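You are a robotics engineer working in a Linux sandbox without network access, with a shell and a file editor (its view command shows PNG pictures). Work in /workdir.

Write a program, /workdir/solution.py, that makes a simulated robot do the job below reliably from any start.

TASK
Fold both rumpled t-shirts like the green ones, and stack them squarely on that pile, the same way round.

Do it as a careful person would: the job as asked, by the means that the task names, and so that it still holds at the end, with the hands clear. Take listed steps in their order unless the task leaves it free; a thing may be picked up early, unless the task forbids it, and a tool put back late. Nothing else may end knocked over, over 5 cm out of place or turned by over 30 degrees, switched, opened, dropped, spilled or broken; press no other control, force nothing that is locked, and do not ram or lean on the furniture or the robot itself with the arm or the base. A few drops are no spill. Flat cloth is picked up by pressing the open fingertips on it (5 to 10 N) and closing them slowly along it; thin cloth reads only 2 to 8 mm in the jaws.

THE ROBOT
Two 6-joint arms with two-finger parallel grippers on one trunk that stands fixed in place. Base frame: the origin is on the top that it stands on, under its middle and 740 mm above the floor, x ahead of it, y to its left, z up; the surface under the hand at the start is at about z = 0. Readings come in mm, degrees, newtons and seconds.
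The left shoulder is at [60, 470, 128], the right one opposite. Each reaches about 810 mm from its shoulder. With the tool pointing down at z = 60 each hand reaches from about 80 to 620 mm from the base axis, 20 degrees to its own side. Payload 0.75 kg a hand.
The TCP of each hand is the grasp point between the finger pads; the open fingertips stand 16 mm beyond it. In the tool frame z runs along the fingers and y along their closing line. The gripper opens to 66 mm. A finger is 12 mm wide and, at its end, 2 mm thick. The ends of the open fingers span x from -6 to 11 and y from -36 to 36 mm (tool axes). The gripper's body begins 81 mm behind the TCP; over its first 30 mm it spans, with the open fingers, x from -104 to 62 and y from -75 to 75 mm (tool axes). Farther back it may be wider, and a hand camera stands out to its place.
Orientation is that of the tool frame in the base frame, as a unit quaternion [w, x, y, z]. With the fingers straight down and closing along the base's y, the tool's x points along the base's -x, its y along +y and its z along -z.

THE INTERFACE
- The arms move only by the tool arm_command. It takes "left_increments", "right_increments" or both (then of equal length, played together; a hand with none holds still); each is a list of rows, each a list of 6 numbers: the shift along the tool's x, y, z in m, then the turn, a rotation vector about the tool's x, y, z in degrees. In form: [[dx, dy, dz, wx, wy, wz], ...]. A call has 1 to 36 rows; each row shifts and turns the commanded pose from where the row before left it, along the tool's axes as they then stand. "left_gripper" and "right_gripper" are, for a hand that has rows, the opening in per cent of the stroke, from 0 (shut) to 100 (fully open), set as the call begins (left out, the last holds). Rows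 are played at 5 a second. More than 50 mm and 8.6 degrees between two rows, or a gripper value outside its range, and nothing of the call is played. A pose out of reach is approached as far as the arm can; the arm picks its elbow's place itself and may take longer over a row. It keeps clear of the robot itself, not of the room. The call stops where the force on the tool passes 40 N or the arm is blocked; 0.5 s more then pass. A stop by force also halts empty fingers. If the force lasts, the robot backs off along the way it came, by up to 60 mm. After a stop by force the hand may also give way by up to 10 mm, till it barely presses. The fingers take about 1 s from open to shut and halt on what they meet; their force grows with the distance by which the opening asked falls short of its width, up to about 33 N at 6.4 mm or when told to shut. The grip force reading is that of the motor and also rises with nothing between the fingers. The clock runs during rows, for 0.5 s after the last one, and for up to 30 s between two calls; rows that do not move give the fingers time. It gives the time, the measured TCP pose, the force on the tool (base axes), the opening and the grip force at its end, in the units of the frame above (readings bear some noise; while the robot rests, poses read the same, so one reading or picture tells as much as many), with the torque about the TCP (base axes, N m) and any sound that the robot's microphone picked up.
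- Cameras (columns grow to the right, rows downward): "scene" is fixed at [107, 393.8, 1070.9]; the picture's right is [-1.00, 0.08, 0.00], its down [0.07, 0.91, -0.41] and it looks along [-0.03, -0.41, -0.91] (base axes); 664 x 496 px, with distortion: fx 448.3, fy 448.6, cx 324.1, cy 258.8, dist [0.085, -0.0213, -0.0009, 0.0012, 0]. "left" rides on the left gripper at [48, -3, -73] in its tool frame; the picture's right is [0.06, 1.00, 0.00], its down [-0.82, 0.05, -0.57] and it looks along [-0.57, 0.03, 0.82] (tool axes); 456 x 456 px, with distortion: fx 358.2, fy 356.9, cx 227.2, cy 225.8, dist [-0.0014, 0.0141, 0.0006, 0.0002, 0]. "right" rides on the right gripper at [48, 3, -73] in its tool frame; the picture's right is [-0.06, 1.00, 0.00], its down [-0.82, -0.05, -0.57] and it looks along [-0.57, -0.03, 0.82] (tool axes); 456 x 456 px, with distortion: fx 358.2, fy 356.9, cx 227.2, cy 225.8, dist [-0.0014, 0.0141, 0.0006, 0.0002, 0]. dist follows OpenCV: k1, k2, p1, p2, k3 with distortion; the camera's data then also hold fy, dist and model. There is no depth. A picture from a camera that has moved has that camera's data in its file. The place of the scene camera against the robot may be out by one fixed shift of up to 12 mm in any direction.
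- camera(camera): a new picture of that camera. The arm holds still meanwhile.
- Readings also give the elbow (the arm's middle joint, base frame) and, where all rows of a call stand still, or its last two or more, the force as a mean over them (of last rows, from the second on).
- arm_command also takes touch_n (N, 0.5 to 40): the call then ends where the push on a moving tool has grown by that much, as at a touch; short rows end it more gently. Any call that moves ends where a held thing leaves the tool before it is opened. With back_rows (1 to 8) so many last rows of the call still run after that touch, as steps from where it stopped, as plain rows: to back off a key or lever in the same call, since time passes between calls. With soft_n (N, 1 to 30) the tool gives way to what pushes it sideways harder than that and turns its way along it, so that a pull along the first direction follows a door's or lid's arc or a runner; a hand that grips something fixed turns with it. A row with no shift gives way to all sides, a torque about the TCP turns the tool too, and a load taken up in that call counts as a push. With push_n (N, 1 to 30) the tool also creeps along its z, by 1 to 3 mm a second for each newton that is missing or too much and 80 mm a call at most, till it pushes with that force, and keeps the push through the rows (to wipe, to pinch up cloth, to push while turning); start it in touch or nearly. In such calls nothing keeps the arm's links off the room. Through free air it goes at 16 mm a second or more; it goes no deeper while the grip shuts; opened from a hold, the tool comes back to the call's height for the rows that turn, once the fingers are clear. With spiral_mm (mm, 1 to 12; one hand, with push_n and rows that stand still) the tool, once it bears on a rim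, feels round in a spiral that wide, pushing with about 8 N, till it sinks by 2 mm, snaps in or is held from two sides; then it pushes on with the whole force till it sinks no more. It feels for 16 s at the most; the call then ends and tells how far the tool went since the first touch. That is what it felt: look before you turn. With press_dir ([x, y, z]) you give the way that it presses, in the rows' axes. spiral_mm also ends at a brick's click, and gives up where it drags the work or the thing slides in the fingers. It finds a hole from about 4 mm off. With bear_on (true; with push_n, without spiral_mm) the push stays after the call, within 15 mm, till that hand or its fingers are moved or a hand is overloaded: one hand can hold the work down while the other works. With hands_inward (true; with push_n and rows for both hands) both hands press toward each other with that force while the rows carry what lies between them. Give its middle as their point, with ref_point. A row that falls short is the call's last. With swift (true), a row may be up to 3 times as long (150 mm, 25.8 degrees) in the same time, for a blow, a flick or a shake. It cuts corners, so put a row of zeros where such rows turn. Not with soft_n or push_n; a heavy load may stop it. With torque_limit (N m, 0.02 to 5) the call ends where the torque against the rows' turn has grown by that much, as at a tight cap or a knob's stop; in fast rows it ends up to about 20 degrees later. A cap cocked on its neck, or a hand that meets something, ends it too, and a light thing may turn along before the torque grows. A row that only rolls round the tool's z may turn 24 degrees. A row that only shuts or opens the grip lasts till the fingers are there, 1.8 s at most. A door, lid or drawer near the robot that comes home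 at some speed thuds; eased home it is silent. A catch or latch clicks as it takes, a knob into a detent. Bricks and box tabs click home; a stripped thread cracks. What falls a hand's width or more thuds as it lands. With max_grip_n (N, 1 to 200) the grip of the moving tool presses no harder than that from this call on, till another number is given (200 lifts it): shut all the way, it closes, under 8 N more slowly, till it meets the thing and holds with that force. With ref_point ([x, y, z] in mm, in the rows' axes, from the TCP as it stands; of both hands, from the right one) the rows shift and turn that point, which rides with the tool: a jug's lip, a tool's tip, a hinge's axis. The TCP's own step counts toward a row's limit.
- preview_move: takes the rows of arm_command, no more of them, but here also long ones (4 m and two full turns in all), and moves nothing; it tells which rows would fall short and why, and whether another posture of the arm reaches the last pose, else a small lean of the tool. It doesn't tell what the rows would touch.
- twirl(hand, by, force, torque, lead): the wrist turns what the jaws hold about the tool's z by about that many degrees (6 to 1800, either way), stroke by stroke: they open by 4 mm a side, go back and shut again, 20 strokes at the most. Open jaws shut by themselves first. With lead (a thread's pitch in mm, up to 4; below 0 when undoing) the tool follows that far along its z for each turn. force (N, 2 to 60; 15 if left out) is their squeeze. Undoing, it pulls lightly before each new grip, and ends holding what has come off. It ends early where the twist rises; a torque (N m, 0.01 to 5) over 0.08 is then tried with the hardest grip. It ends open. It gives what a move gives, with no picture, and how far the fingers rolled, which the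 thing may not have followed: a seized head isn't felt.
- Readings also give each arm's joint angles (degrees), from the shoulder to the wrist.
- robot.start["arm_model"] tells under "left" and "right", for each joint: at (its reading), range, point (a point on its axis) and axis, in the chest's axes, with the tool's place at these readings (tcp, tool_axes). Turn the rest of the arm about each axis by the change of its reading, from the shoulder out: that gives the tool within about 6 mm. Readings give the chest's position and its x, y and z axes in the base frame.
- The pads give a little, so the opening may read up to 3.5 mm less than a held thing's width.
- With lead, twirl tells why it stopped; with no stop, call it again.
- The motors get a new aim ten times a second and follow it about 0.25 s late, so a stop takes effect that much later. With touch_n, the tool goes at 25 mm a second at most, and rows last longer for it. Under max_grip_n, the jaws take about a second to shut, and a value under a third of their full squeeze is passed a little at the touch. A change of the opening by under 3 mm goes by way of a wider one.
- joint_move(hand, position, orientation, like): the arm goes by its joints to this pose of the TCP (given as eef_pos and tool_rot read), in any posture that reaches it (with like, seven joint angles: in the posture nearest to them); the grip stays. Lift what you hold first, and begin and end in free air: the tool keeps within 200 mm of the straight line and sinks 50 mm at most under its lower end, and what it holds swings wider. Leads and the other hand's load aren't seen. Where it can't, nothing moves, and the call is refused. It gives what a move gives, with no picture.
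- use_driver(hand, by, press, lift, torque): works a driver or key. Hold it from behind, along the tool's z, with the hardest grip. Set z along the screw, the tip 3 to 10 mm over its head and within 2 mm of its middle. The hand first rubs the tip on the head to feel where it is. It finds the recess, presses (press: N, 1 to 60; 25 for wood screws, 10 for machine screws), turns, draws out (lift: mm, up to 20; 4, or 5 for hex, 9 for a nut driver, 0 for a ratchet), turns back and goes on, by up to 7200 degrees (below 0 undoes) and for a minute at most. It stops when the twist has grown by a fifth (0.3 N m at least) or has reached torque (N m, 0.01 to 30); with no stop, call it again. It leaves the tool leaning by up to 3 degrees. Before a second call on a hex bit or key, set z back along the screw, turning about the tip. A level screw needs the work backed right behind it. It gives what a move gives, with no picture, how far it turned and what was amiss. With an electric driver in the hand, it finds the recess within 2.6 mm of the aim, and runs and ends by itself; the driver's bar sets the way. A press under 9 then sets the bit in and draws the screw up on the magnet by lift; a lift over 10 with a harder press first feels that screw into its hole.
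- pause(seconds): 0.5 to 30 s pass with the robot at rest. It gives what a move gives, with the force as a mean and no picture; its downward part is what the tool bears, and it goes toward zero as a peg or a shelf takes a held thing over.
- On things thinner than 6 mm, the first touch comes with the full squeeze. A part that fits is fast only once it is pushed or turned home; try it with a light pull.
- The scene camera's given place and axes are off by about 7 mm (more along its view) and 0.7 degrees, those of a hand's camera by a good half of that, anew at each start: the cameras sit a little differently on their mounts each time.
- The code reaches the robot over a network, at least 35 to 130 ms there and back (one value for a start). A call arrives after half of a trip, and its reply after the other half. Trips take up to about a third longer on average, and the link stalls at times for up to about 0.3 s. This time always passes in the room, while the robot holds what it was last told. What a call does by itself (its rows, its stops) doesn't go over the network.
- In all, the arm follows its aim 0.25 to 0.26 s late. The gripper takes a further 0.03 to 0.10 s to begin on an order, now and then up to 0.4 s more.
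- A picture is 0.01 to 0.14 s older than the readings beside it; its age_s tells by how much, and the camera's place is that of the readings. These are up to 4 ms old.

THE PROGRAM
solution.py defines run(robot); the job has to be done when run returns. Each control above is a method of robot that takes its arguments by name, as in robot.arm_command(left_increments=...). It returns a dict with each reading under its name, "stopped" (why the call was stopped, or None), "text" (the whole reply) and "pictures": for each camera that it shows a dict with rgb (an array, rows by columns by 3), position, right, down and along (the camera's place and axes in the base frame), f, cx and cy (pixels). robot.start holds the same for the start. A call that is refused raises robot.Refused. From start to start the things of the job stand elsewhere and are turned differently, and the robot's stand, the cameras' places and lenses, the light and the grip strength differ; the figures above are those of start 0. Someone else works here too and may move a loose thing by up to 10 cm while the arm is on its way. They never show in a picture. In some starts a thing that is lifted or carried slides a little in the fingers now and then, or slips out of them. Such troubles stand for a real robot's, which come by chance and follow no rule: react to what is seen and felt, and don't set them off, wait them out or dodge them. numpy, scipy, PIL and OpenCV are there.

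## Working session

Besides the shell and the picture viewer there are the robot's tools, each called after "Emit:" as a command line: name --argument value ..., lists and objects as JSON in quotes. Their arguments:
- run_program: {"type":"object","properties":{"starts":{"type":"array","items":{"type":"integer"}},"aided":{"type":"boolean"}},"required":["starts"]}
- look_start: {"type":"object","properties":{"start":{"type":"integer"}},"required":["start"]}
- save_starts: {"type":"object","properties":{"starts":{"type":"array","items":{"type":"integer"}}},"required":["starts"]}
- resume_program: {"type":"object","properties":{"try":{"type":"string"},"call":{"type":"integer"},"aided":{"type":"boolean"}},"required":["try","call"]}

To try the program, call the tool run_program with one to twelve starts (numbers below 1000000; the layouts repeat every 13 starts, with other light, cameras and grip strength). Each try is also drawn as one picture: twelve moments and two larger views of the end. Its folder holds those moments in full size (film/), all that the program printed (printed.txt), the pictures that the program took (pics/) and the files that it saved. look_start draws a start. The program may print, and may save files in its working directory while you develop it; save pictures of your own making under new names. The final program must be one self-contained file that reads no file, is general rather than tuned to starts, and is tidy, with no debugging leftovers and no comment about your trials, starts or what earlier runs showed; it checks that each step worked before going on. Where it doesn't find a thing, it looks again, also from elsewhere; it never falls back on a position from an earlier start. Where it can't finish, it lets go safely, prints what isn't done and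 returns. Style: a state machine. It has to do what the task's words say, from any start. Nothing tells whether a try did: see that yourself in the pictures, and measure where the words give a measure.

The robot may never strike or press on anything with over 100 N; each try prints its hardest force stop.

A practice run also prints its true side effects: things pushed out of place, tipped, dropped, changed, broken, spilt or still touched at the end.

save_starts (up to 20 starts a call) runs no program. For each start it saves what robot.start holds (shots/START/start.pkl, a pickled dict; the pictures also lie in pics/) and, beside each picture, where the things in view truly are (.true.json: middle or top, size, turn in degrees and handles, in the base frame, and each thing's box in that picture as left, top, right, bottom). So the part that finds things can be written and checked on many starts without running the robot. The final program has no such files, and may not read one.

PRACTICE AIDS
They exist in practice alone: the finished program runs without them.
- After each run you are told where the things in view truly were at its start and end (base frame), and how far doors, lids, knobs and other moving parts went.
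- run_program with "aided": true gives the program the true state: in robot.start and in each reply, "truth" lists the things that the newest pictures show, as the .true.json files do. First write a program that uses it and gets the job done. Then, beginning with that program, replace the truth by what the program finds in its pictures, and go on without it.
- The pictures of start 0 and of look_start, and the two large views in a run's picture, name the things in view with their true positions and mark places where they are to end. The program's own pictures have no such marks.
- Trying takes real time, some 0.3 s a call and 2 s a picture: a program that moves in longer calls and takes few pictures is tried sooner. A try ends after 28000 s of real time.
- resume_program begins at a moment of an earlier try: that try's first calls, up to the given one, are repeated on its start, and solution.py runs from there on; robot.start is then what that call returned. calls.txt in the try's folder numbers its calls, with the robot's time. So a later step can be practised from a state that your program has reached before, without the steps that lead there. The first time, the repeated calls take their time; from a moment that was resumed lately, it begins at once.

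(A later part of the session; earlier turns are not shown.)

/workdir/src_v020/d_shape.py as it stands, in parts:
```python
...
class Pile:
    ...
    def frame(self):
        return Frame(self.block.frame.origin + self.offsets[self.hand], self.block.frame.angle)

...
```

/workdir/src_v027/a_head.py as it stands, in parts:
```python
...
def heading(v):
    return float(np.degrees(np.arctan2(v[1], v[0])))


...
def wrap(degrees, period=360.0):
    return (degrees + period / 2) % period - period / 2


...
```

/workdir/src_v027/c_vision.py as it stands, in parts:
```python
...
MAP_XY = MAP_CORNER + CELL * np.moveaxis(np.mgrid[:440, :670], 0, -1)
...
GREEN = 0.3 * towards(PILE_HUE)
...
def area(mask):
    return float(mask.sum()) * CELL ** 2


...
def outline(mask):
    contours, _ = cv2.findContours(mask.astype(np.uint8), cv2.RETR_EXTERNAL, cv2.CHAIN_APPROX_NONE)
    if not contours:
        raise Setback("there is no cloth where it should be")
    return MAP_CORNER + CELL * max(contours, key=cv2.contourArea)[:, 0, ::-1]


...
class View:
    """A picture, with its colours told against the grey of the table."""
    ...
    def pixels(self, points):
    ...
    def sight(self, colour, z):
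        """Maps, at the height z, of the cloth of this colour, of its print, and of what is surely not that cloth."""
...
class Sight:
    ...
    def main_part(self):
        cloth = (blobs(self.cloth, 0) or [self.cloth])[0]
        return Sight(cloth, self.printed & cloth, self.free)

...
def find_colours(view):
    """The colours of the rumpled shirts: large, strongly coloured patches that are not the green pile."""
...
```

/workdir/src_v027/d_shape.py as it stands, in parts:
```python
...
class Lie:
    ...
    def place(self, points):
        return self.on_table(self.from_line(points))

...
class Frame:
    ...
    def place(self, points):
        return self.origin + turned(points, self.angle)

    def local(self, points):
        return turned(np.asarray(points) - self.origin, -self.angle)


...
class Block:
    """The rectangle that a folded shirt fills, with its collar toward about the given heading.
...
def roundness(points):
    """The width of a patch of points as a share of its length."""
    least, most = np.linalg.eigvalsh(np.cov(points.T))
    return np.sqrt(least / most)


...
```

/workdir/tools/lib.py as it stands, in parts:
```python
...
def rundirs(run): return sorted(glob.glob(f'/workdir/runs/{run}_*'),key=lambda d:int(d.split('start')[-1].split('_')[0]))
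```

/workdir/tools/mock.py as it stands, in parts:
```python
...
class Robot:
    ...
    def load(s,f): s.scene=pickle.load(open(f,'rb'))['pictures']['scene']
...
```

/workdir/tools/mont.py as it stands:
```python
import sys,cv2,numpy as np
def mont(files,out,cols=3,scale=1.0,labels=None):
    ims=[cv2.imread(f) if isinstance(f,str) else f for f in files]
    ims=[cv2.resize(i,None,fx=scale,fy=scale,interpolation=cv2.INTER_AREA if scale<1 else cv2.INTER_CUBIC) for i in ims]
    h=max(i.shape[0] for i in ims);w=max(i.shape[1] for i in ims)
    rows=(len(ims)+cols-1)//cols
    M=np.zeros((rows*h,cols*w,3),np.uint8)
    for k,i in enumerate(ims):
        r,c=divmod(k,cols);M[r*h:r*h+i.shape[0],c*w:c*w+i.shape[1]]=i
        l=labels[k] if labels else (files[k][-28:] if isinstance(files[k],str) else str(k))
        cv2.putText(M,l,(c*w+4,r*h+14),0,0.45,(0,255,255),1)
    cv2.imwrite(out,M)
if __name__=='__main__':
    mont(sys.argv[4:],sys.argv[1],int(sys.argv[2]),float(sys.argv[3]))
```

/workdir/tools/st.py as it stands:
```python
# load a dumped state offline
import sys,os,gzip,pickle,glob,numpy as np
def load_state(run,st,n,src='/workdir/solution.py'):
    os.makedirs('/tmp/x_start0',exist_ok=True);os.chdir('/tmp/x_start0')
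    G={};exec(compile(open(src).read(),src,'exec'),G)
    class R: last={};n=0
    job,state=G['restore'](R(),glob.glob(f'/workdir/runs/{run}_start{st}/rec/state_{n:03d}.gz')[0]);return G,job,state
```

Emit:
run_program --starts '[96,97,98,99,100,101,102,103,104,105,106,107]' --aided false

```text
start 96: the program ran to its end; ended at 1085 s after 720 calls; force stops 0; side effects: none; picture: runs/027_start96/film.png
truly, at the start (base frame, mm): yellow t-shirt middle [312.0, -364.0, 22.0], its own corners (two of the hem, then the upper outer ends) [[346.0, -347.0, 6.0], [364.0, -359.0, 2.0], [296.0, -310.0, 3.0], [380.0, -418.0, 1.0]], the middle of its top edge [268.0, -378.0, 4.0], 25% lying open; blue t-shirt middle [85.0, 235.0, 22.0], its own corners (two of the hem, then the upper outer ends) [[172.0, 228.0, 2.0], [104.0, 318.0, 1.0], [44.0, 313.0, 1.0], [175.0, 154.0, 1.0]], the middle of its top edge [25.0, 248.0, 2.0], 25% lying open; folded green t-shirt middle [350.0, 294.0, 30.0], turned 91.0 degrees; folded green t-shirt middle [344.0, 289.0, 10.0], turned 89.0 degrees; red plug middle [292.0, -698.0, 7.0], turned 0.0 degrees; grey plug middle [433.0, -705.0, 6.0], turned 0.0 degrees; blue plug middle [386.0, -730.0, 7.0], turned 0.0 degrees; black plug middle [339.0, -740.0, 6.0], turned 0.0 degrees
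truly, at the end (base frame, mm): yellow t-shirt middle [361.0, 308.0, 80.0], its own corners (two of the hem, then the upper outer ends) [[280.0, 281.0, 61.0], [284.0, 344.0, 61.0], [372.0, 294.0, 73.0], [340.0, 352.0, 80.0]], the middle of its top edge [280.0, 293.0, 70.0], 24% lying open; blue t-shirt middle [354.0, 301.0, 52.0], its own corners (two of the hem, then the upper outer ends) [[267.0, 268.0, 48.0], [271.0, 330.0, 49.0], [367.0, 296.0, 54.0], [328.0, 352.0, 54.0]], the middle of its top edge [262.0, 299.0, 43.0], 26% lying open; folded green t-shirt middle [347.0, 294.0, 30.0], turned 92.0 degrees; folded green t-shirt middle [341.0, 289.0, 10.0], turned 89.0 degrees; grey plug middle [433.0, -705.0, 6.0], turned 0.0 degrees; red plug middle [292.0, -698.0, 7.0], turned 0.0 degrees; blue plug middle [386.0, -730.0, 7.0], turned 0.0 degrees; black plug middle [339.0, -740.0, 6.0], turned 0.0 degrees
Setback in open_out: a hand caught no cloth.
Setback in open_out: a hand caught no cloth.
Setback in fold_in_half: a hand caught no cloth.
Setback in fold_in_half: a hand caught no cloth.
Setback in fold_in_half: a hand caught no cloth.
Setback in open_out: stopped in row 22 (left hand): the held thing left the tool; the commanded pose is now the measured one.
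Setback in open_out: a hand caught no cloth.
Setback in open_out: a hand caught no cloth.

start 97: the program ran to its end; ended at 983 s after 626 calls; force stops 0; side effects: none; picture: runs/027_start97/film.png
truly, at the start (base frame, mm): yellow t-shirt middle [303.0, -458.0, 22.0], its own corners (two of the hem, then the upper outer ends) [[337.0, -441.0, 6.0], [355.0, -454.0, 2.0], [289.0, -403.0, 3.0], [369.0, -514.0, 1.0]], the middle of its top edge [258.0, -470.0, 4.0], 25% lying open; blue t-shirt middle [86.0, 204.0, 22.0], its own corners (two of the hem, then the upper outer ends) [[170.0, 183.0, 2.0], [118.0, 282.0, 1.0], [58.0, 287.0, 1.0], [161.0, 109.0, 1.0]], the middle of its top edge [29.0, 226.0, 2.0], 26% lying open; folded green t-shirt middle [350.0, 294.0, 30.0], turned 91.0 degrees; folded green t-shirt middle [344.0, 288.0, 10.0], turned 89.0 degrees
truly, at the end (base frame, mm): yellow t-shirt middle [366.0, 295.0, 79.0], its own corners (two of the hem, then the upper outer ends) [[277.0, 269.0, 66.0], [275.0, 327.0, 62.0], [411.0, 329.0, 68.0], [359.0, 335.0, 82.0]], the middle of its top edge [284.0, 288.0, 61.0], 24% lying open; blue t-shirt middle [362.0, 290.0, 52.0], its own corners (two of the hem, then the upper outer ends) [[271.0, 265.0, 54.0], [261.0, 339.0, 52.0], [407.0, 300.0, 45.0], [323.0, 302.0, 52.0]], the middle of its top edge [282.0, 304.0, 46.0], 27% lying open; folded green t-shirt middle [349.0, 294.0, 30.0], turned 91.0 degrees; folded green t-shirt middle [343.0, 289.0, 10.0], turned 88.0 degrees
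Setback in spread: a hand caught no cloth.

start 98: the program ran to its end; ended at 1119 s after 765 calls; force stops 0; side effects: none; picture: runs/027_start98/film.png
truly, at the start (base frame, mm): yellow t-shirt middle [319.0, -372.0, 22.0], its own corners (two of the hem, then the upper outer ends) [[351.0, -351.0, 6.0], [370.0, -361.0, 2.0], [297.0, -320.0, 3.0], [392.0, -418.0, 1.0]], the middle of its top edge [277.0, -391.0, 4.0], 25% lying open; blue t-shirt middle [73.0, 216.0, 22.0], its own corners (two of the hem, then the upper outer ends) [[157.0, 193.0, 2.0], [106.0, 293.0, 1.0], [46.0, 300.0, 1.0], [147.0, 120.0, 1.0]], the middle of its top edge [16.0, 239.0, 2.0], 26% lying open; folded green t-shirt middle [350.0, 294.0, 30.0], turned 91.0 degrees; folded green t-shirt middle [344.0, 288.0, 10.0], turned 89.0 degrees
truly, at the end (base frame, mm): yellow t-shirt middle [371.0, 291.0, 81.0], its own corners (two of the hem, then the upper outer ends) [[282.0, 269.0, 53.0], [294.0, 287.0, 68.0], [384.0, 291.0, 70.0], [370.0, 311.0, 85.0]], the middle of its top edge [285.0, 290.0, 70.0], 25% lying open; blue t-shirt middle [375.0, 293.0, 55.0], its own corners (two of the hem, then the upper outer ends) [[281.0, 318.0, 42.0], [308.0, 328.0, 47.0], [401.0, 285.0, 45.0], [403.0, 248.0, 49.0]], the middle of its top edge [280.0, 292.0, 42.0], 27% lying open; folded green t-shirt middle [349.0, 294.0, 30.0], turned 91.0 degrees; folded green t-shirt middle [343.0, 289.0, 10.0], turned 89.0 degrees; grey plug middle [433.0, -706.0, 6.0], turned 0.0 degrees; red plug middle [292.0, -699.0, 7.0], turned 0.0 degrees; blue plug middle [386.0, -731.0, 7.0], turned 0.0 degrees; black plug middle [339.0, -741.0, 6.0], turned 0.0 degrees
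Folding a shirt again: it is not the size of the green ones.

start 99: the program ran to its end; ended at 655 s after 465 calls; force stops 0; side effects: none; picture: runs/027_start99/film.png
truly, at the start (base frame, mm): yellow t-shirt middle [277.0, -397.0, 22.0], its own corners (two of the hem, then the upper outer ends) [[314.0, -388.0, 6.0], [328.0, -405.0, 2.0], [274.0, -341.0, 3.0], [330.0, -466.0, 1.0]], the middle of its top edge [231.0, -400.0, 4.0], 25% lying open; blue t-shirt middle [83.0, 235.0, 22.0], its own corners (two of the hem, then the upper outer ends) [[169.0, 243.0, 2.0], [88.0, 319.0, 1.0], [29.0, 305.0, 1.0], [185.0, 170.0, 1.0]], the middle of its top edge [22.0, 237.0, 2.0], 26% lying open; folded green t-shirt middle [350.0, 294.0, 30.0], turned 91.0 degrees; folded green t-shirt middle [344.0, 289.0, 10.0], turned 89.0 degrees
truly, at the end (base frame, mm): yellow t-shirt middle [363.0, 296.0, 80.0], its own corners (two of the hem, then the upper outer ends) [[278.0, 270.0, 63.0], [271.0, 329.0, 65.0], [393.0, 323.0, 72.0], [342.0, 316.0, 77.0]], the middle of its top edge [281.0, 297.0, 57.0], 26% lying open; blue t-shirt middle [359.0, 287.0, 54.0], its own corners (two of the hem, then the upper outer ends) [[285.0, 273.0, 49.0], [270.0, 325.0, 50.0], [399.0, 271.0, 45.0], [335.0, 318.0, 52.0]], the middle of its top edge [276.0, 300.0, 47.0], 25% lying open; folded green t-shirt middle [348.0, 294.0, 30.0], turned 92.0 degrees; folded green t-shirt middle [342.0, 288.0, 10.0], turned 89.0 degrees; red plug middle [292.0, -698.0, 7.0], turned 0.0 degrees

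start 100: the program ran to its end; ended at 1393 s after 892 calls; force stops 0; side effects: none; picture: runs/027_start100/film.png
truly, at the start (base frame, mm): yellow t-shirt middle [324.0, -480.0, 22.0], its own corners (two of the hem, then the upper outer ends) [[358.0, -464.0, 6.0], [376.0, -477.0, 2.0], [310.0, -425.0, 3.0], [390.0, -536.0, 1.0]], the middle of its top edge [279.0, -492.0, 4.0], 25% lying open; blue t-shirt middle [92.0, 243.0, 22.0], its own corners (two of the hem, then the upper outer ends) [[178.0, 228.0, 2.0], [119.0, 323.0, 1.0], [58.0, 324.0, 1.0], [174.0, 154.0, 1.0]], the middle of its top edge [33.0, 260.0, 2.0], 26% lying open; folded green t-shirt middle [350.0, 294.0, 30.0], turned 91.0 degrees; folded green t-shirt middle [344.0, 288.0, 10.0], turned 89.0 degrees
truly, at the end (base frame, mm): yellow t-shirt middle [242.0, 15.0, 5.0], its own corners (two of the hem, then the upper outer ends) [[350.0, -192.0, 2.0], [98.0, -170.0, 9.0], [62.0, 88.0, 14.0], [466.0, 90.0, 2.0]], the middle of its top edge [250.0, 182.0, 2.0], 90% lying open; blue t-shirt middle [358.0, 294.0, 54.0], its own corners (two of the hem, then the upper outer ends) [[271.0, 255.0, 53.0], [274.0, 312.0, 51.0], [375.0, 330.0, 49.0], [328.0, 312.0, 60.0]], the middle of its top edge [266.0, 298.0, 47.0], 26% lying open; folded green t-shirt middle [349.0, 294.0, 30.0], turned 91.0 degrees; folded green t-shirt middle [343.0, 289.0, 10.0], turned 88.0 degrees; grey plug middle [433.0, -706.0, 6.0], turned 0.0 degrees; red plug middle [292.0, -699.0, 7.0], turned 0.0 degrees
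Setback in spread: a hand caught no cloth.
Folding a shirt again: it is not folded square.
Not done: only 1 of the 2 shirts folded and stacked.
Not done: a shirt would not lie flat.

start 101: the program ran to its end; ended at 787 s after 519 calls; force stops 0; side effects: none; picture: runs/027_start101/film.png
truly, at the start (base frame, mm): yellow t-shirt middle [341.0, -380.0, 22.0], its own corners (two of the hem, then the upper outer ends) [[376.0, -366.0, 6.0], [393.0, -380.0, 2.0], [330.0, -325.0, 3.0], [403.0, -441.0, 1.0]], the middle of its top edge [296.0, -389.0, 4.0], 25% lying open; blue t-shirt middle [36.0, 263.0, 22.0], its own corners (two of the hem, then the upper outer ends) [[119.0, 289.0, 2.0], [22.0, 347.0, 1.0], [-32.0, 320.0, 1.0], [149.0, 222.0, 1.0]], the middle of its top edge [-25.0, 252.0, 2.0], 25% lying open; folded green t-shirt middle [350.0, 294.0, 30.0], turned 91.0 degrees; folded green t-shirt middle [344.0, 288.0, 10.0], turned 89.0 degrees; red plug middle [292.0, -699.0, 7.0], turned 0.0 degrees
truly, at the end (base frame, mm): yellow t-shirt middle [366.0, 295.0, 81.0], its own corners (two of the hem, then the upper outer ends) [[289.0, 274.0, 69.0], [282.0, 340.0, 75.0], [387.0, 273.0, 74.0], [339.0, 329.0, 82.0]], the middle of its top edge [281.0, 293.0, 58.0], 27% lying open; blue t-shirt middle [356.0, 294.0, 55.0], its own corners (two of the hem, then the upper outer ends) [[283.0, 272.0, 54.0], [257.0, 319.0, 50.0], [396.0, 308.0, 45.0], [341.0, 298.0, 65.0]], the middle of its top edge [267.0, 296.0, 52.0], 24% lying open; folded green t-shirt middle [348.0, 294.0, 30.0], turned 92.0 degrees; folded green t-shirt middle [342.0, 289.0, 10.0], turned 89.0 degrees; red plug middle [292.0, -699.0, 7.0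], turned 0.0 degrees; blue plug middle [386.0, -731.0, 7.0], turned 0.0 degrees; black plug middle [339.0, -741.0, 6.0], turned 0.0 degrees
Setback in fold_in_half: a hand caught no cloth.

start 102: the program ran to its end; ended at 937 s after 626 calls; force stops 0; side effects: none; picture: runs/027_start102/film.png
truly, at the start (base frame, mm): yellow t-shirt middle [297.0, -391.0, 22.0], its own corners (two of the hem, then the upper outer ends) [[320.0, -361.0, 6.0], [342.0, -365.0, 2.0], [259.0, -349.0, 3.0], [382.0, -411.0, 1.0]], the middle of its top edge [263.0, -423.0, 4.0], 25% lying open; blue t-shirt middle [40.0, 232.0, 22.0], its own corners (two of the hem, then the upper outer ends) [[125.0, 253.0, 2.0], [32.0, 316.0, 1.0], [-24.0, 292.0, 1.0], [151.0, 184.0, 1.0]], the middle of its top edge [-20.0, 224.0, 2.0], 26% lying open; folded green t-shirt middle [350.0, 294.0, 30.0], turned 91.0 degrees; folded green t-shirt middle [344.0, 288.0, 10.0], turned 89.0 degrees
truly, at the end (base frame, mm): yellow t-shirt middle [361.0, 292.0, 77.0], its own corners (two of the hem, then the upper outer ends) [[272.0, 273.0, 68.0], [266.0, 345.0, 78.0], [380.0, 342.0, 68.0], [374.0, 303.0, 77.0]], the middle of its top edge [269.0, 281.0, 65.0], 27% lying open; blue t-shirt middle [352.0, 282.0, 52.0], its own corners (two of the hem, then the upper outer ends) [[266.0, 258.0, 48.0], [269.0, 324.0, 49.0], [346.0, 289.0, 45.0], [344.0, 324.0, 53.0]], the middle of its top edge [260.0, 286.0, 42.0], 27% lying open; folded green t-shirt middle [349.0, 294.0, 30.0], turned 91.0 degrees; folded green t-shirt middle [342.0, 289.0, 10.0], turned 88.0 degrees; grey plug middle [433.0, -706.0, 6.0], turned 0.0 degrees

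start 103: the program ran to its end; ended at 1260 s after 845 calls; force stops 0; side effects: none; picture: runs/027_start103/film.png
truly, at the start (base frame, mm): yellow t-shirt middle [340.0, -459.0, 22.0], its own corners (two of the hem, then the upper outer ends) [[365.0, -432.0, 6.0], [387.0, -437.0, 2.0], [306.0, -414.0, 3.0], [422.0, -487.0, 1.0]], the middle of its top edge [303.0, -487.0, 4.0], 25% lying open; blue t-shirt middle [26.0, 257.0, 22.0], its own corners (two of the hem, then the upper outer ends) [[108.0, 283.0, 2.0], [12.0, 340.0, 1.0], [-42.0, 313.0, 1.0], [139.0, 216.0, 1.0]], the middle of its top edge [-35.0, 245.0, 2.0], 26% lying open; folded green t-shirt middle [350.0, 294.0, 30.0], turned 91.0 degrees; folded green t-shirt middle [344.0, 288.0, 10.0], turned 89.0 degrees; grey plug middle [433.0, -706.0, 6.0], turned 0.0 degrees; blue plug middle [386.0, -731.0, 7.0], turned 0.0 degrees; black plug middle [339.0, -741.0, 6.0], turned 0.0 degrees
truly, at the end (base frame, mm): yellow t-shirt middle [358.0, 307.0, 79.0], its own corners (two of the hem, then the upper outer ends) [[272.0, 261.0, 56.0], [283.0, 322.0, 75.0], [347.0, 340.0, 78.0], [354.0, 353.0, 84.0]], the middle of its top edge [274.0, 285.0, 53.0], 27% lying open; blue t-shirt middle [353.0, 302.0, 53.0], its own corners (two of the hem, then the upper outer ends) [[263.0, 269.0, 49.0], [283.0, 310.0, 49.0], [347.0, 319.0, 49.0], [330.0, 346.0, 58.0]], the middle of its top edge [263.0, 282.0, 46.0], 26% lying open; folded green t-shirt middle [348.0, 292.0, 30.0], turned 92.0 degrees; folded green t-shirt middle [342.0, 287.0, 10.0], turned 89.0 degrees; blue plug middle [386.0, -731.0, 7.0], turned 0.0 degrees; black plug middle [339.0, -741.0, 6.0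], turned 0.0 degrees
Setback in unfurl: a hand caught no cloth.
Setback in fold_in_half: a hand caught no cloth.
Folding a shirt again: it does not lie squarely on the pile.

start 104: the program ran to its end; ended at 1043 s after 686 calls; force stops 1, the hardest at 40 N; side effects: none; picture: runs/027_start104/film.png
truly, at the start (base frame, mm): yellow t-shirt middle [265.0, -373.0, 22.0], its own corners (two of the hem, then the upper outer ends) [[300.0, -359.0, 6.0], [317.0, -372.0, 2.0], [253.0, -318.0, 3.0], [328.0, -432.0, 1.0]], the middle of its top edge [220.0, -383.0, 4.0], 25% lying open; blue t-shirt middle [33.0, 242.0, 22.0], its own corners (two of the hem, then the upper outer ends) [[116.0, 265.0, 2.0], [22.0, 325.0, 1.0], [-33.0, 300.0, 1.0], [145.0, 197.0, 1.0]], the middle of its top edge [-28.0, 232.0, 2.0], 25% lying open; folded green t-shirt middle [350.0, 294.0, 30.0], turned 91.0 degrees; folded green t-shirt middle [344.0, 288.0, 10.0], turned 89.0 degrees; red plug middle [292.0, -699.0, 7.0], turned 0.0 degrees; grey plug middle [433.0, -706.0, 6.0], turned 0.0 degrees; blue plug middle [386.0, -731.0, 7.0], turned 0.0 degrees; black plug middle [339.0, -741.0, 6.0], turned 0.0 degrees
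truly, at the end (base frame, mm): yellow t-shirt middle [357.0, 294.0, 78.0], its own corners (two of the hem, then the upper outer ends) [[260.0, 253.0, 61.0], [275.0, 310.0, 67.0], [345.0, 372.0, 71.0], [372.0, 314.0, 78.0]], the middle of its top edge [270.0, 286.0, 62.0], 26% lying open; blue t-shirt middle [358.0, 289.0, 53.0], its own corners (two of the hem, then the upper outer ends) [[265.0, 265.0, 45.0], [264.0, 326.0, 54.0], [368.0, 308.0, 55.0], [348.0, 324.0, 58.0]], the middle of its top edge [279.0, 299.0, 46.0], 25% lying open; folded green t-shirt middle [348.0, 295.0, 30.0], turned 91.0 degrees; folded green t-shirt middle [342.0, 290.0, 10.0], turned 89.0 degrees; grey plug middle [433.0, -706.0, 6.0], turned 0.0 degrees; red plug middle [292.0, -699.0, 7.0], turned 0.0 degrees; blue plug middle [386.0, -731.0, 7.0], turned 0.0 degrees; black plug middle [339.0, -741.0, 6.0], turned 0.0 degrees

start 105: the program ran to its end; ended at 963 s after 665 calls; force stops 0; side effects: none; picture: runs/027_start105/film.png
truly, at the start (base frame, mm): yellow t-shirt middle [287.0, -356.0, 22.0], its own corners (two of the hem, then the upper outer ends) [[317.0, -332.0, 6.0], [337.0, -341.0, 2.0], [261.0, -305.0, 3.0], [364.0, -396.0, 1.0]], the middle of its top edge [246.0, -377.0, 4.0], 25% lying open; blue t-shirt middle [74.0, 215.0, 22.0], its own corners (two of the hem, then the upper outer ends) [[157.0, 189.0, 2.0], [110.0, 291.0, 1.0], [51.0, 300.0, 1.0], [143.0, 116.0, 1.0]], the middle of its top edge [18.0, 240.0, 2.0], 26% lying open; folded green t-shirt middle [350.0, 294.0, 30.0], turned 91.0 degrees; folded green t-shirt middle [344.0, 289.0, 10.0], turned 89.0 degrees
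truly, at the end (base frame, mm): yellow t-shirt middle [360.0, 299.0, 77.0], its own corners (two of the hem, then the upper outer ends) [[267.0, 276.0, 73.0], [286.0, 318.0, 65.0], [353.0, 272.0, 86.0], [351.0, 349.0, 80.0]], the middle of its top edge [269.0, 284.0, 71.0], 24% lying open; blue t-shirt middle [354.0, 296.0, 52.0], its own corners (two of the hem, then the upper outer ends) [[267.0, 273.0, 46.0], [271.0, 349.0, 50.0], [360.0, 247.0, 50.0], [335.0, 336.0, 51.0]], the middle of its top edge [259.0, 302.0, 42.0], 26% lying open; folded green t-shirt middle [348.0, 294.0, 30.0], turned 91.0 degrees; folded green t-shirt middle [342.0, 289.0, 10.0], turned 89.0 degrees; red plug middle [292.0, -698.0, 7.0], turned 0.0 degrees; blue plug middle [386.0, -730.0, 7.0], turned 0.0 degrees; black plug middle [339.0, -740.0, 6.0], turned 0.0 degrees
Setback in fold_in_half: a hand caught no cloth.
Setback in fold_in_half: a hand caught no cloth.
Setback in fold_in_half: a hand caught no cloth.
Setback in fold_in_half: a hand caught no cloth.

start 106: the program ran to its end; ended at 1175 s after 760 calls; force stops 0; side effects: none; picture: runs/027_start106/film.png
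truly, at the start (base frame, mm): yellow t-shirt middle [377.0, -374.0, 22.0], its own corners (two of the hem, then the upper outer ends) [[409.0, -353.0, 6.0], [428.0, -363.0, 2.0], [355.0, -322.0, 3.0], [451.0, -420.0, 1.0]], the middle of its top edge [335.0, -393.0, 4.0], 25% lying open; blue t-shirt middle [82.0, 243.0, 22.0], its own corners (two of the hem, then the upper outer ends) [[167.0, 226.0, 2.0], [110.0, 322.0, 1.0], [49.0, 324.0, 1.0], [163.0, 153.0, 1.0]], the middle of its top edge [24.0, 261.0, 2.0], 25% lying open; folded green t-shirt middle [350.0, 294.0, 30.0], turned 91.0 degrees; folded green t-shirt middle [344.0, 289.0, 10.0], turned 89.0 degrees; grey plug middle [433.0, -705.0, 6.0], turned 0.0 degrees; blue plug middle [386.0, -730.0, 7.0], turned 0.0 degrees; black plug middle [339.0, -740.0, 6.0], turned 0.0 degrees
truly, at the end (base frame, mm): yellow t-shirt middle [357.0, 294.0, 79.0], its own corners (two of the hem, then the upper outer ends) [[283.0, 276.0, 64.0], [278.0, 336.0, 72.0], [385.0, 339.0, 72.0], [319.0, 324.0, 82.0]], the middle of its top edge [267.0, 307.0, 60.0], 26% lying open; blue t-shirt middle [355.0, 293.0, 53.0], its own corners (two of the hem, then the upper outer ends) [[275.0, 279.0, 49.0], [261.0, 318.0, 58.0], [404.0, 319.0, 45.0], [335.0, 304.0, 55.0]], the middle of its top edge [268.0, 310.0, 58.0], 26% lying open; folded green t-shirt middle [348.0, 292.0, 30.0], turned 91.0 degrees; folded green t-shirt middle [342.0, 287.0, 10.0], turned 89.0 degrees; blue plug middle [386.0, -730.0, 7.0], turned 0.0 degrees; black plug middle [339.0, -740.0, 6.0], turned 0.0 degrees
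Setback in unfurl: the shirt has been moved.
Setback in unfurl: a hand caught no cloth.
Setback in open_out: a shirt is snagged on the left hand.
Setback in fold_in_half: a hand caught no cloth.

start 107: the program ran to its end; ended at 1372 s after 920 calls; force stops 0; side effects: none; picture: runs/027_start107/film.png
truly, at the start (base frame, mm): yellow t-shirt middle [385.0, -447.0, 22.0], its own corners (two of the hem, then the upper outer ends) [[417.0, -427.0, 6.0], [436.0, -437.0, 2.0], [364.0, -395.0, 3.0], [458.0, -494.0, 1.0]], the middle of its top edge [342.0, -465.0, 4.0], 25% lying open; blue t-shirt middle [88.0, 241.0, 22.0], its own corners (two of the hem, then the upper outer ends) [[175.0, 244.0, 2.0], [97.0, 325.0, 1.0], [38.0, 314.0, 1.0], [186.0, 171.0, 1.0]], the middle of its top edge [27.0, 246.0, 2.0], 25% lying open; folded green t-shirt middle [350.0, 294.0, 30.0], turned 91.0 degrees; folded green t-shirt middle [344.0, 288.0, 10.0], turned 89.0 degrees; red plug middle [292.0, -699.0, 7.0], turned 0.0 degrees; grey plug middle [433.0, -706.0, 6.0], turned 0.0 degrees
truly, at the end (base frame, mm): yellow t-shirt middle [357.0, 292.0, 81.0], its own corners (two of the hem, then the upper outer ends) [[264.0, 262.0, 63.0], [273.0, 302.0, 61.0], [395.0, 338.0, 76.0], [379.0, 332.0, 91.0]], the middle of its top edge [269.0, 283.0, 59.0], 24% lying open; blue t-shirt middle [353.0, 288.0, 53.0], its own corners (two of the hem, then the upper outer ends) [[260.0, 267.0, 54.0], [266.0, 323.0, 51.0], [366.0, 333.0, 50.0], [365.0, 316.0, 62.0]], the middle of its top edge [261.0, 288.0, 50.0], 26% lying open; folded green t-shirt middle [350.0, 293.0, 30.0], turned 91.0 degrees; folded green t-shirt middle [343.0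, 289.0, 10.0], turned 88.0 degrees; grey plug middle [433.0, -706.0, 6.0], turned 0.0 degrees; red plug middle [292.0, -699.0, 7.0], turned 0.0 degrees; blue plug middle [386.0, -731.0, 7.0], turned 0.0 degrees; black plug middle [339.0, -741.0, 6.0], turned 0.0 degrees
Folding a shirt again: it does not lie squarely on the pile.
Folding a shirt again: it is not smooth.
```

```bash
cd /workdir; ls runs/027_start96 runs/027_start96/film; ls runs/027_start96/pics | sort -n | tail -6; cat tools/meas.py; cat tools/lib.py; cat runs/027_start96/pics/$(ls runs/027_start96/pics | grep json | sort -n | tail -1) | head -c 900
```

```text
runs/027_start96:
calls.txt
film
film.png
pics
printed.txt
solution.py

runs/027_start96/film:
00_0s.png
01_149s.png
02_397s.png
03_516s.png
04_595s.png
05_694s.png
06_811s.png
07_873s.png
08_928s.png
09_969s.png
10_1021s.png
11_1085s.png
720_left.json
720_left.png
721_right.json
721_right.png
748_left.json
748_left.png
# meas.py RUN [only]: stacked shirts against the green ones, rectified from the left hand's view
import sys;sys.path.insert(0,'/workdir/tools')
from st import *
from mont import mont
import re,cv2
run=sys.argv[1];only=eval(sys.argv[2]) if len(sys.argv)>2 else None;ims=[];lab=[]
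for d in sorted(glob.glob(f'/workdir/runs/{run}_*'),key=lambda d:int(d.split('start')[-1].split('_')[0])):
    st=int(d.split('start')[-1].split('_')[0]);last=0;first=True;cur=None
    if only and st not in only: continue
    for l in open(d+'/log.txt'):
        m=re.search(r'#(\d+) ',l)
        if m: last=int(m[1])
        if 'STATE' in l: cur=l.split()[-1];sn=last
        if cur=='measure_pile' and 'push_n' in l: cur='x'
        if cur=='measure_pile' and 'pic left' in l: gn=last
        if '] stacked' in l:
            G,job,_=load_state(run,st,sn,d+'/solution.py');pile=job.pile
            def view(n):
                r=pickle.load(open(f'{d}/rec/{n:03d}_left.pkl','rb'));job.arms.reading=r
                return G['View'](r['pictures']['left'],job.arms.axes('left')@job.eyes.mount['left']),r
            def meas(n,col,z,name):
                v,r=view(n);s=v.sight(col,z).main_part();fr=pile.block.frame
                loc=fr.local(G['MAP_XY'][s.cloth]);b=G['Block'](s.cloth,fr.angle);own=b.frame.local(G['MAP_XY'][s.cloth])
                pr=v.sight(col,z+12).main_part().printed;pl=b.frame.local(G['MAP_XY'][pr])
                rect=cv2.minAreaRect(loc.astype(np.float32))[1]
                t=[x for x in r.get('truth') or [] if 'corners' in x and x['centre'][1]>200 and x['centre'][2]>40];tr=''
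                if t and name!='green':
                    x=max(t,key=lambda x:x['centre'][2]);I=lambda p:np.round(p).astype(int).tolist()
                    tr=f"| true {I(x['centre'])} top {x['top_z']:.0f} neck {I(x['neck'])} hemx {x['own_corners'][0][0]:.0f} {x['own_corners'][1][0]:.0f} open {x['lies_open']}"
                print(st,n,name,'block',b.size.round(),'ptp',(np.ptp(own,axis=0)+2).round(),'lo',loc.min(0).round(),'hi',loc.max(0).round(),'fill %.2f'%(G['area'](s.cloth)/np.prod(np.array(rect)+2)),'ang %.0f'%G['wrap'](b.frame.angle-fr.angle),'out %.0f'%b.sticks_out,'print',int(G['area'](pr)),pl.mean(0).round(),tr,l.split(']]')[-1].strip()[:22] if name!='green' else '')
                if name!='green':
                    u,w=np.mgrid[130:-130:-0.82,130:-130:-0.82];P=np.dstack([fr.place(np.dstack([u,w])),np.full(u.shape,z)]);uv=v.pixels(P).astype(np.float32)
                    im=cv2.remap(r['pictures']['left']['rgb'][:,:,::-1].copy(),uv[...,0],uv[...,1],cv2.INTER_CUBIC)
                    a,c=((130-pile.block.size/2)/0.82).astype(int),((130+pile.block.size/2)/0.82).astype(int)
                    cv2.rectangle(im,(a[1],a[0]),(c[1],c[0]),(0,0,255),1);ims.append(im);lab.append(f's{st} #{n}'+(' X' if ' not ' in l else ''))
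            if first and os.environ.get('GREEN'): meas(gn,G['GREEN'],pile.top-12,'green')
            first=False
            meas(last,job.shirt.colour,pile.top+15,'b' if pile.top<50 else 'y')
mont(ims,'/workdir/pics/m1.png',6,1,lab)
import sys,glob,pickle,time,os
sys.path.insert(0,'/workdir/tools')
from geo import *
from mont import mont
for f in ['a_head','b_arms','c_vision','d_shape']: exec(open(f'/workdir/src/{f}.py').read())
class Canvas:
    def __init__(s,p,res=1.5,x0=0,x1=540,y0=-420,y1=250,z=4):
        s.im=topview(p,z,x0,x1,y0,y1,res);s.a=(res,x1,y1)
    def px(s,q):
        res,x1,y1=s.a;q=np.asarray(q,float);return np.round(np.stack([(y1-q[...,1])/res,(x1-q[...,0])/res],-1)).astype(np.int32)
    def poly(s,q,c,closed=True): cv2.polylines(s.im,[s.px(q)],closed,c,1,cv2.LINE_AA)
    def dot(s,q,c,r=3,t=-1): cv2.circle(s.im,tuple(int(v) for v in s.px(q[:2])),r,c,t)
def rundirs(run): return sorted(glob.glob(f'/workdir/runs/{run}_*'),key=lambda d:int(d.split('start')[-1].split('_')[0]))
{"position": [297.6, 330.9, 391.2], "right": [-0.0685, 0.9976, 0.005], "down": [0.9288, 0.0619, 0.3654], "along": [0.3642, 0.0297, -0.9308], "f": 358.2, "cx": 227.2, "cy": 225.8, "fy": 356.9, "dist": [-0.0014, 0.0141, 0.0006, 0.0002, 0], "model": "radial", "age_s": 0.029}
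```

```bash
cd /workdir; cat > tools/fin.py <<'E'
# fin.py RUN: measures the final stacks of clean runs from the pictures that the program took
exec(open('/workdir/tools/lib.py').read())
import json
def pic(f):
    p={k:np.array(v) if isinstance(v,list) else v for k,v in json.load(open(f)).items()};p['rgb']=cv2.imread(f[:-4]+'png')[:,:,::-1];return p
def files(d,c): return sorted([f for f in glob.glob(f'{d}/pics/*_{c}.json')],key=lambda f:int(os.path.basename(f).split('_')[0]))
def colours(d):
    cs=[]
    for f in files(d,'scene')[:4]:
        for c in find_colours(View(pic(f))):
            if all(abs(wrap(heading(c)-heading(k)))>25 for k in cs): cs.append(c)
    return sorted(cs[:2],key=lambda c:-c[1])
if __name__=='__main__':
  ims=[];lab=[]
  for d in rundirs(sys.argv[1]):
    st=d.split('start')[-1];blue,yellow=colours(d)
    above=[f for f in files(d,'left') if (lambda j:j['position'][2]>360 and j['position'][1]>250 and abs(j['along'][0]-.36)<.12)(json.load(open(f)))]
    def last(col,z,fs):
        for f in fs:
            v=View(pic(f));s=v.sight(col,z).main_part()
            if area(s.cloth&(MAP_XY[...,1]>210))>20000: return f,v,s
    _,v,s=last(GREEN,29,above);g=Block(s.cloth,180);fr=g.frame
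    for name,col,z in (('blue',blue,54),('yellow',yellow,79)):
        r=last(col,z,above[::-1])
        if not r: print(st,name,'not on the pile');ims.append(np.zeros((318,318,3),np.uint8));lab.append(st);continue
        f,v,s=r;b=Block(s.cloth,fr.angle);loc=fr.local(outline(s.cloth));off=np.array([loc.min(0),loc.max(0)])-g.bounds
        pl=b.frame.local(MAP_XY[ndimage.binary_fill_holes(s.printed)])
        print(st,f'{name:6}','size-green',np.diff(b.bounds-g.bounds,axis=0)[0].round(),'edges',off.ravel().round(),'turn %.0f'%wrap(b.frame.angle-fr.angle),'sticks out %.0f'%b.sticks_out,'print aside %.0f round %.2f'%(pl[:,1].mean(),roundness(pl)),'green',np.diff(g.bounds,axis=0)[0].round())
        u,w=np.mgrid[130:-130:-0.82,130:-130:-0.82];uv=v.pixels(np.dstack([fr.place(np.dstack([u,w])),np.full(u.shape,z)])).astype(np.float32)
        im=cv2.remap(v.picture['rgb'][:,:,::-1].copy(),uv[...,0],uv[...,1],cv2.INTER_CUBIC)
        a,c=((130-g.bounds[1])/0.82).astype(int),((130-g.bounds[0])/0.82).astype(int)
        cv2.rectangle(im,(a[1],a[0]),(c[1],c[0]),(0,0,255),1);ims.append(im);lab.append(f's{st}')
  mont(ims,'/workdir/pics/m1.png',6,1,lab)
E
python3 tools/fin.py 027; python3 - <<'E'
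import cv2,glob,numpy as np
ims=[]
for s in range(96,108):
    im=cv2.imread(glob.glob(f'/workdir/runs/027_start{s}/film/11_*.png')[0]);im=cv2.resize(im,None,fx=.7,fy=.7);cv2.putText(im,str(s),(5,20),0,.7,(255,255,255),2);ims.append(im)
cv2.imwrite('/workdir/pics/m2.png',np.vstack([np.hstack(ims[i:i+4]) for i in (0,4,8)]))
E
```

```text
96 blue   size-green [-9. -6.] edges [ 15.  -6.   6. -10.] turn 2 sticks out 3 print aside 4 round 0.92 green [195. 170.]
96 yellow size-green [-21.   3.] edges [ 14. -17.  -1.  -7.] turn 7 sticks out 6 print aside 6 round 0.86 green [195. 170.]
97 blue   size-green [-7.  7.] edges [ -2.  -3. -10.   6.] turn -1 sticks out 6 print aside -8 round 0.85 green [199. 176.]
97 yellow size-green [-12.   1.] edges [ -5.   1. -16.   2.] turn -1 sticks out 4 print aside 2 round 0.89 green [199. 176.]
98 blue   size-green [-7. 21.] edges [-15.  -5. -22.  16.] turn -1 sticks out 8 print aside 1 round 0.95 green [199. 174.]
98 yellow size-green [-10.   8.] edges [-10.  -3. -16.   4.] turn 4 sticks out 9 print aside -6 round 0.97 green [199. 174.]
99 blue   size-green [-12.   3.] edges [-1.  8. -6. 13.] turn -4 sticks out 7 print aside -7 round 0.96 green [202. 177.]
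99 yellow size-green [-5.  7.] edges [-1. -3. -7.  5.] turn 1 sticks out 6 print aside -11 round 0.94 green [202. 177.]
100 blue   size-green [-3. -1.] edges [ 0.  4. -2.  2.] turn 2 sticks out 4 print aside -11 round 0.94 green [196. 174.]
100 yellow size-green [-7. 10.] edges [ -2. -12.  -8.  -2.] turn 2 sticks out 15 print aside -5 round 0.77 green [196. 174.]
101 blue   size-green [-8. -8.] edges [ 4.  6. -4. -1.] turn 1 sticks out 4 print aside -12 round 0.97 green [195. 173.]
101 yellow size-green [-3. 14.] edges [-0. -8. -4.  7.] turn 1 sticks out 5 print aside 0 round 0.91 green [195. 173.]
102 blue   size-green [-3.  4.] edges [ 3. 10. -0. 22.] turn -5 sticks out 5 print aside -1 round 0.90 green [198. 174.]
102 yellow size-green [-11.  14.] edges [-3. -4. -9. 13.] turn 3 sticks out 4 print aside 4 round 0.90 green [198. 174.]
103 blue   size-green [-4. -4.] edges [ 8. -0.  7.  2.] turn 5 sticks out 3 print aside 10 round 0.95 green [198. 177.]
103 yellow size-green [-0.  5.] edges [  4. -12.   3.   1.] turn 5 sticks out 4 print aside 9 round 0.87 green [198. 177.]
104 blue   size-green [-12.   2.] edges [ 2.  4. -9.  4.] turn 1 sticks out 6 print aside -6 round 0.85 green [199. 177.]
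104 yellow size-green [-7. 10.] edges [ 2. -6. -4.  4.] turn 2 sticks out 6 print aside -4 round 0.94 green [199. 177.]
105 blue   size-green [-3. -1.] edges [ 3. -4. -2. -1.] turn -3 sticks out 4 print aside 7 round 0.90 green [195. 176.]
105 yellow size-green [-6.  1.] edges [-1. -3. -6.  0.] turn 3 sticks out 4 print aside 13 round 0.89 green [195. 176.]
106 blue   size-green [-7.  3.] edges [ 6. -3. -1.  1.] turn 2 sticks out 8 print aside -8 round 0.95 green [203. 177.]
106 yellow size-green [-5.  7.] edges [-1.  1.  1.  7.] turn -5 sticks out 7 print aside -7 round 0.87 green [203. 177.]
107 blue   size-green [-6.  9.] edges [ 1. -2. -4. 12.] turn -5 sticks out 6 print aside 3 round 0.88 green [200. 178.]
107 yellow size-green [-7. -2.] edges [-4.  1. -8.  2.] turn -4 sticks out 4 print aside 3 round 0.88 green [200. 178.]
```

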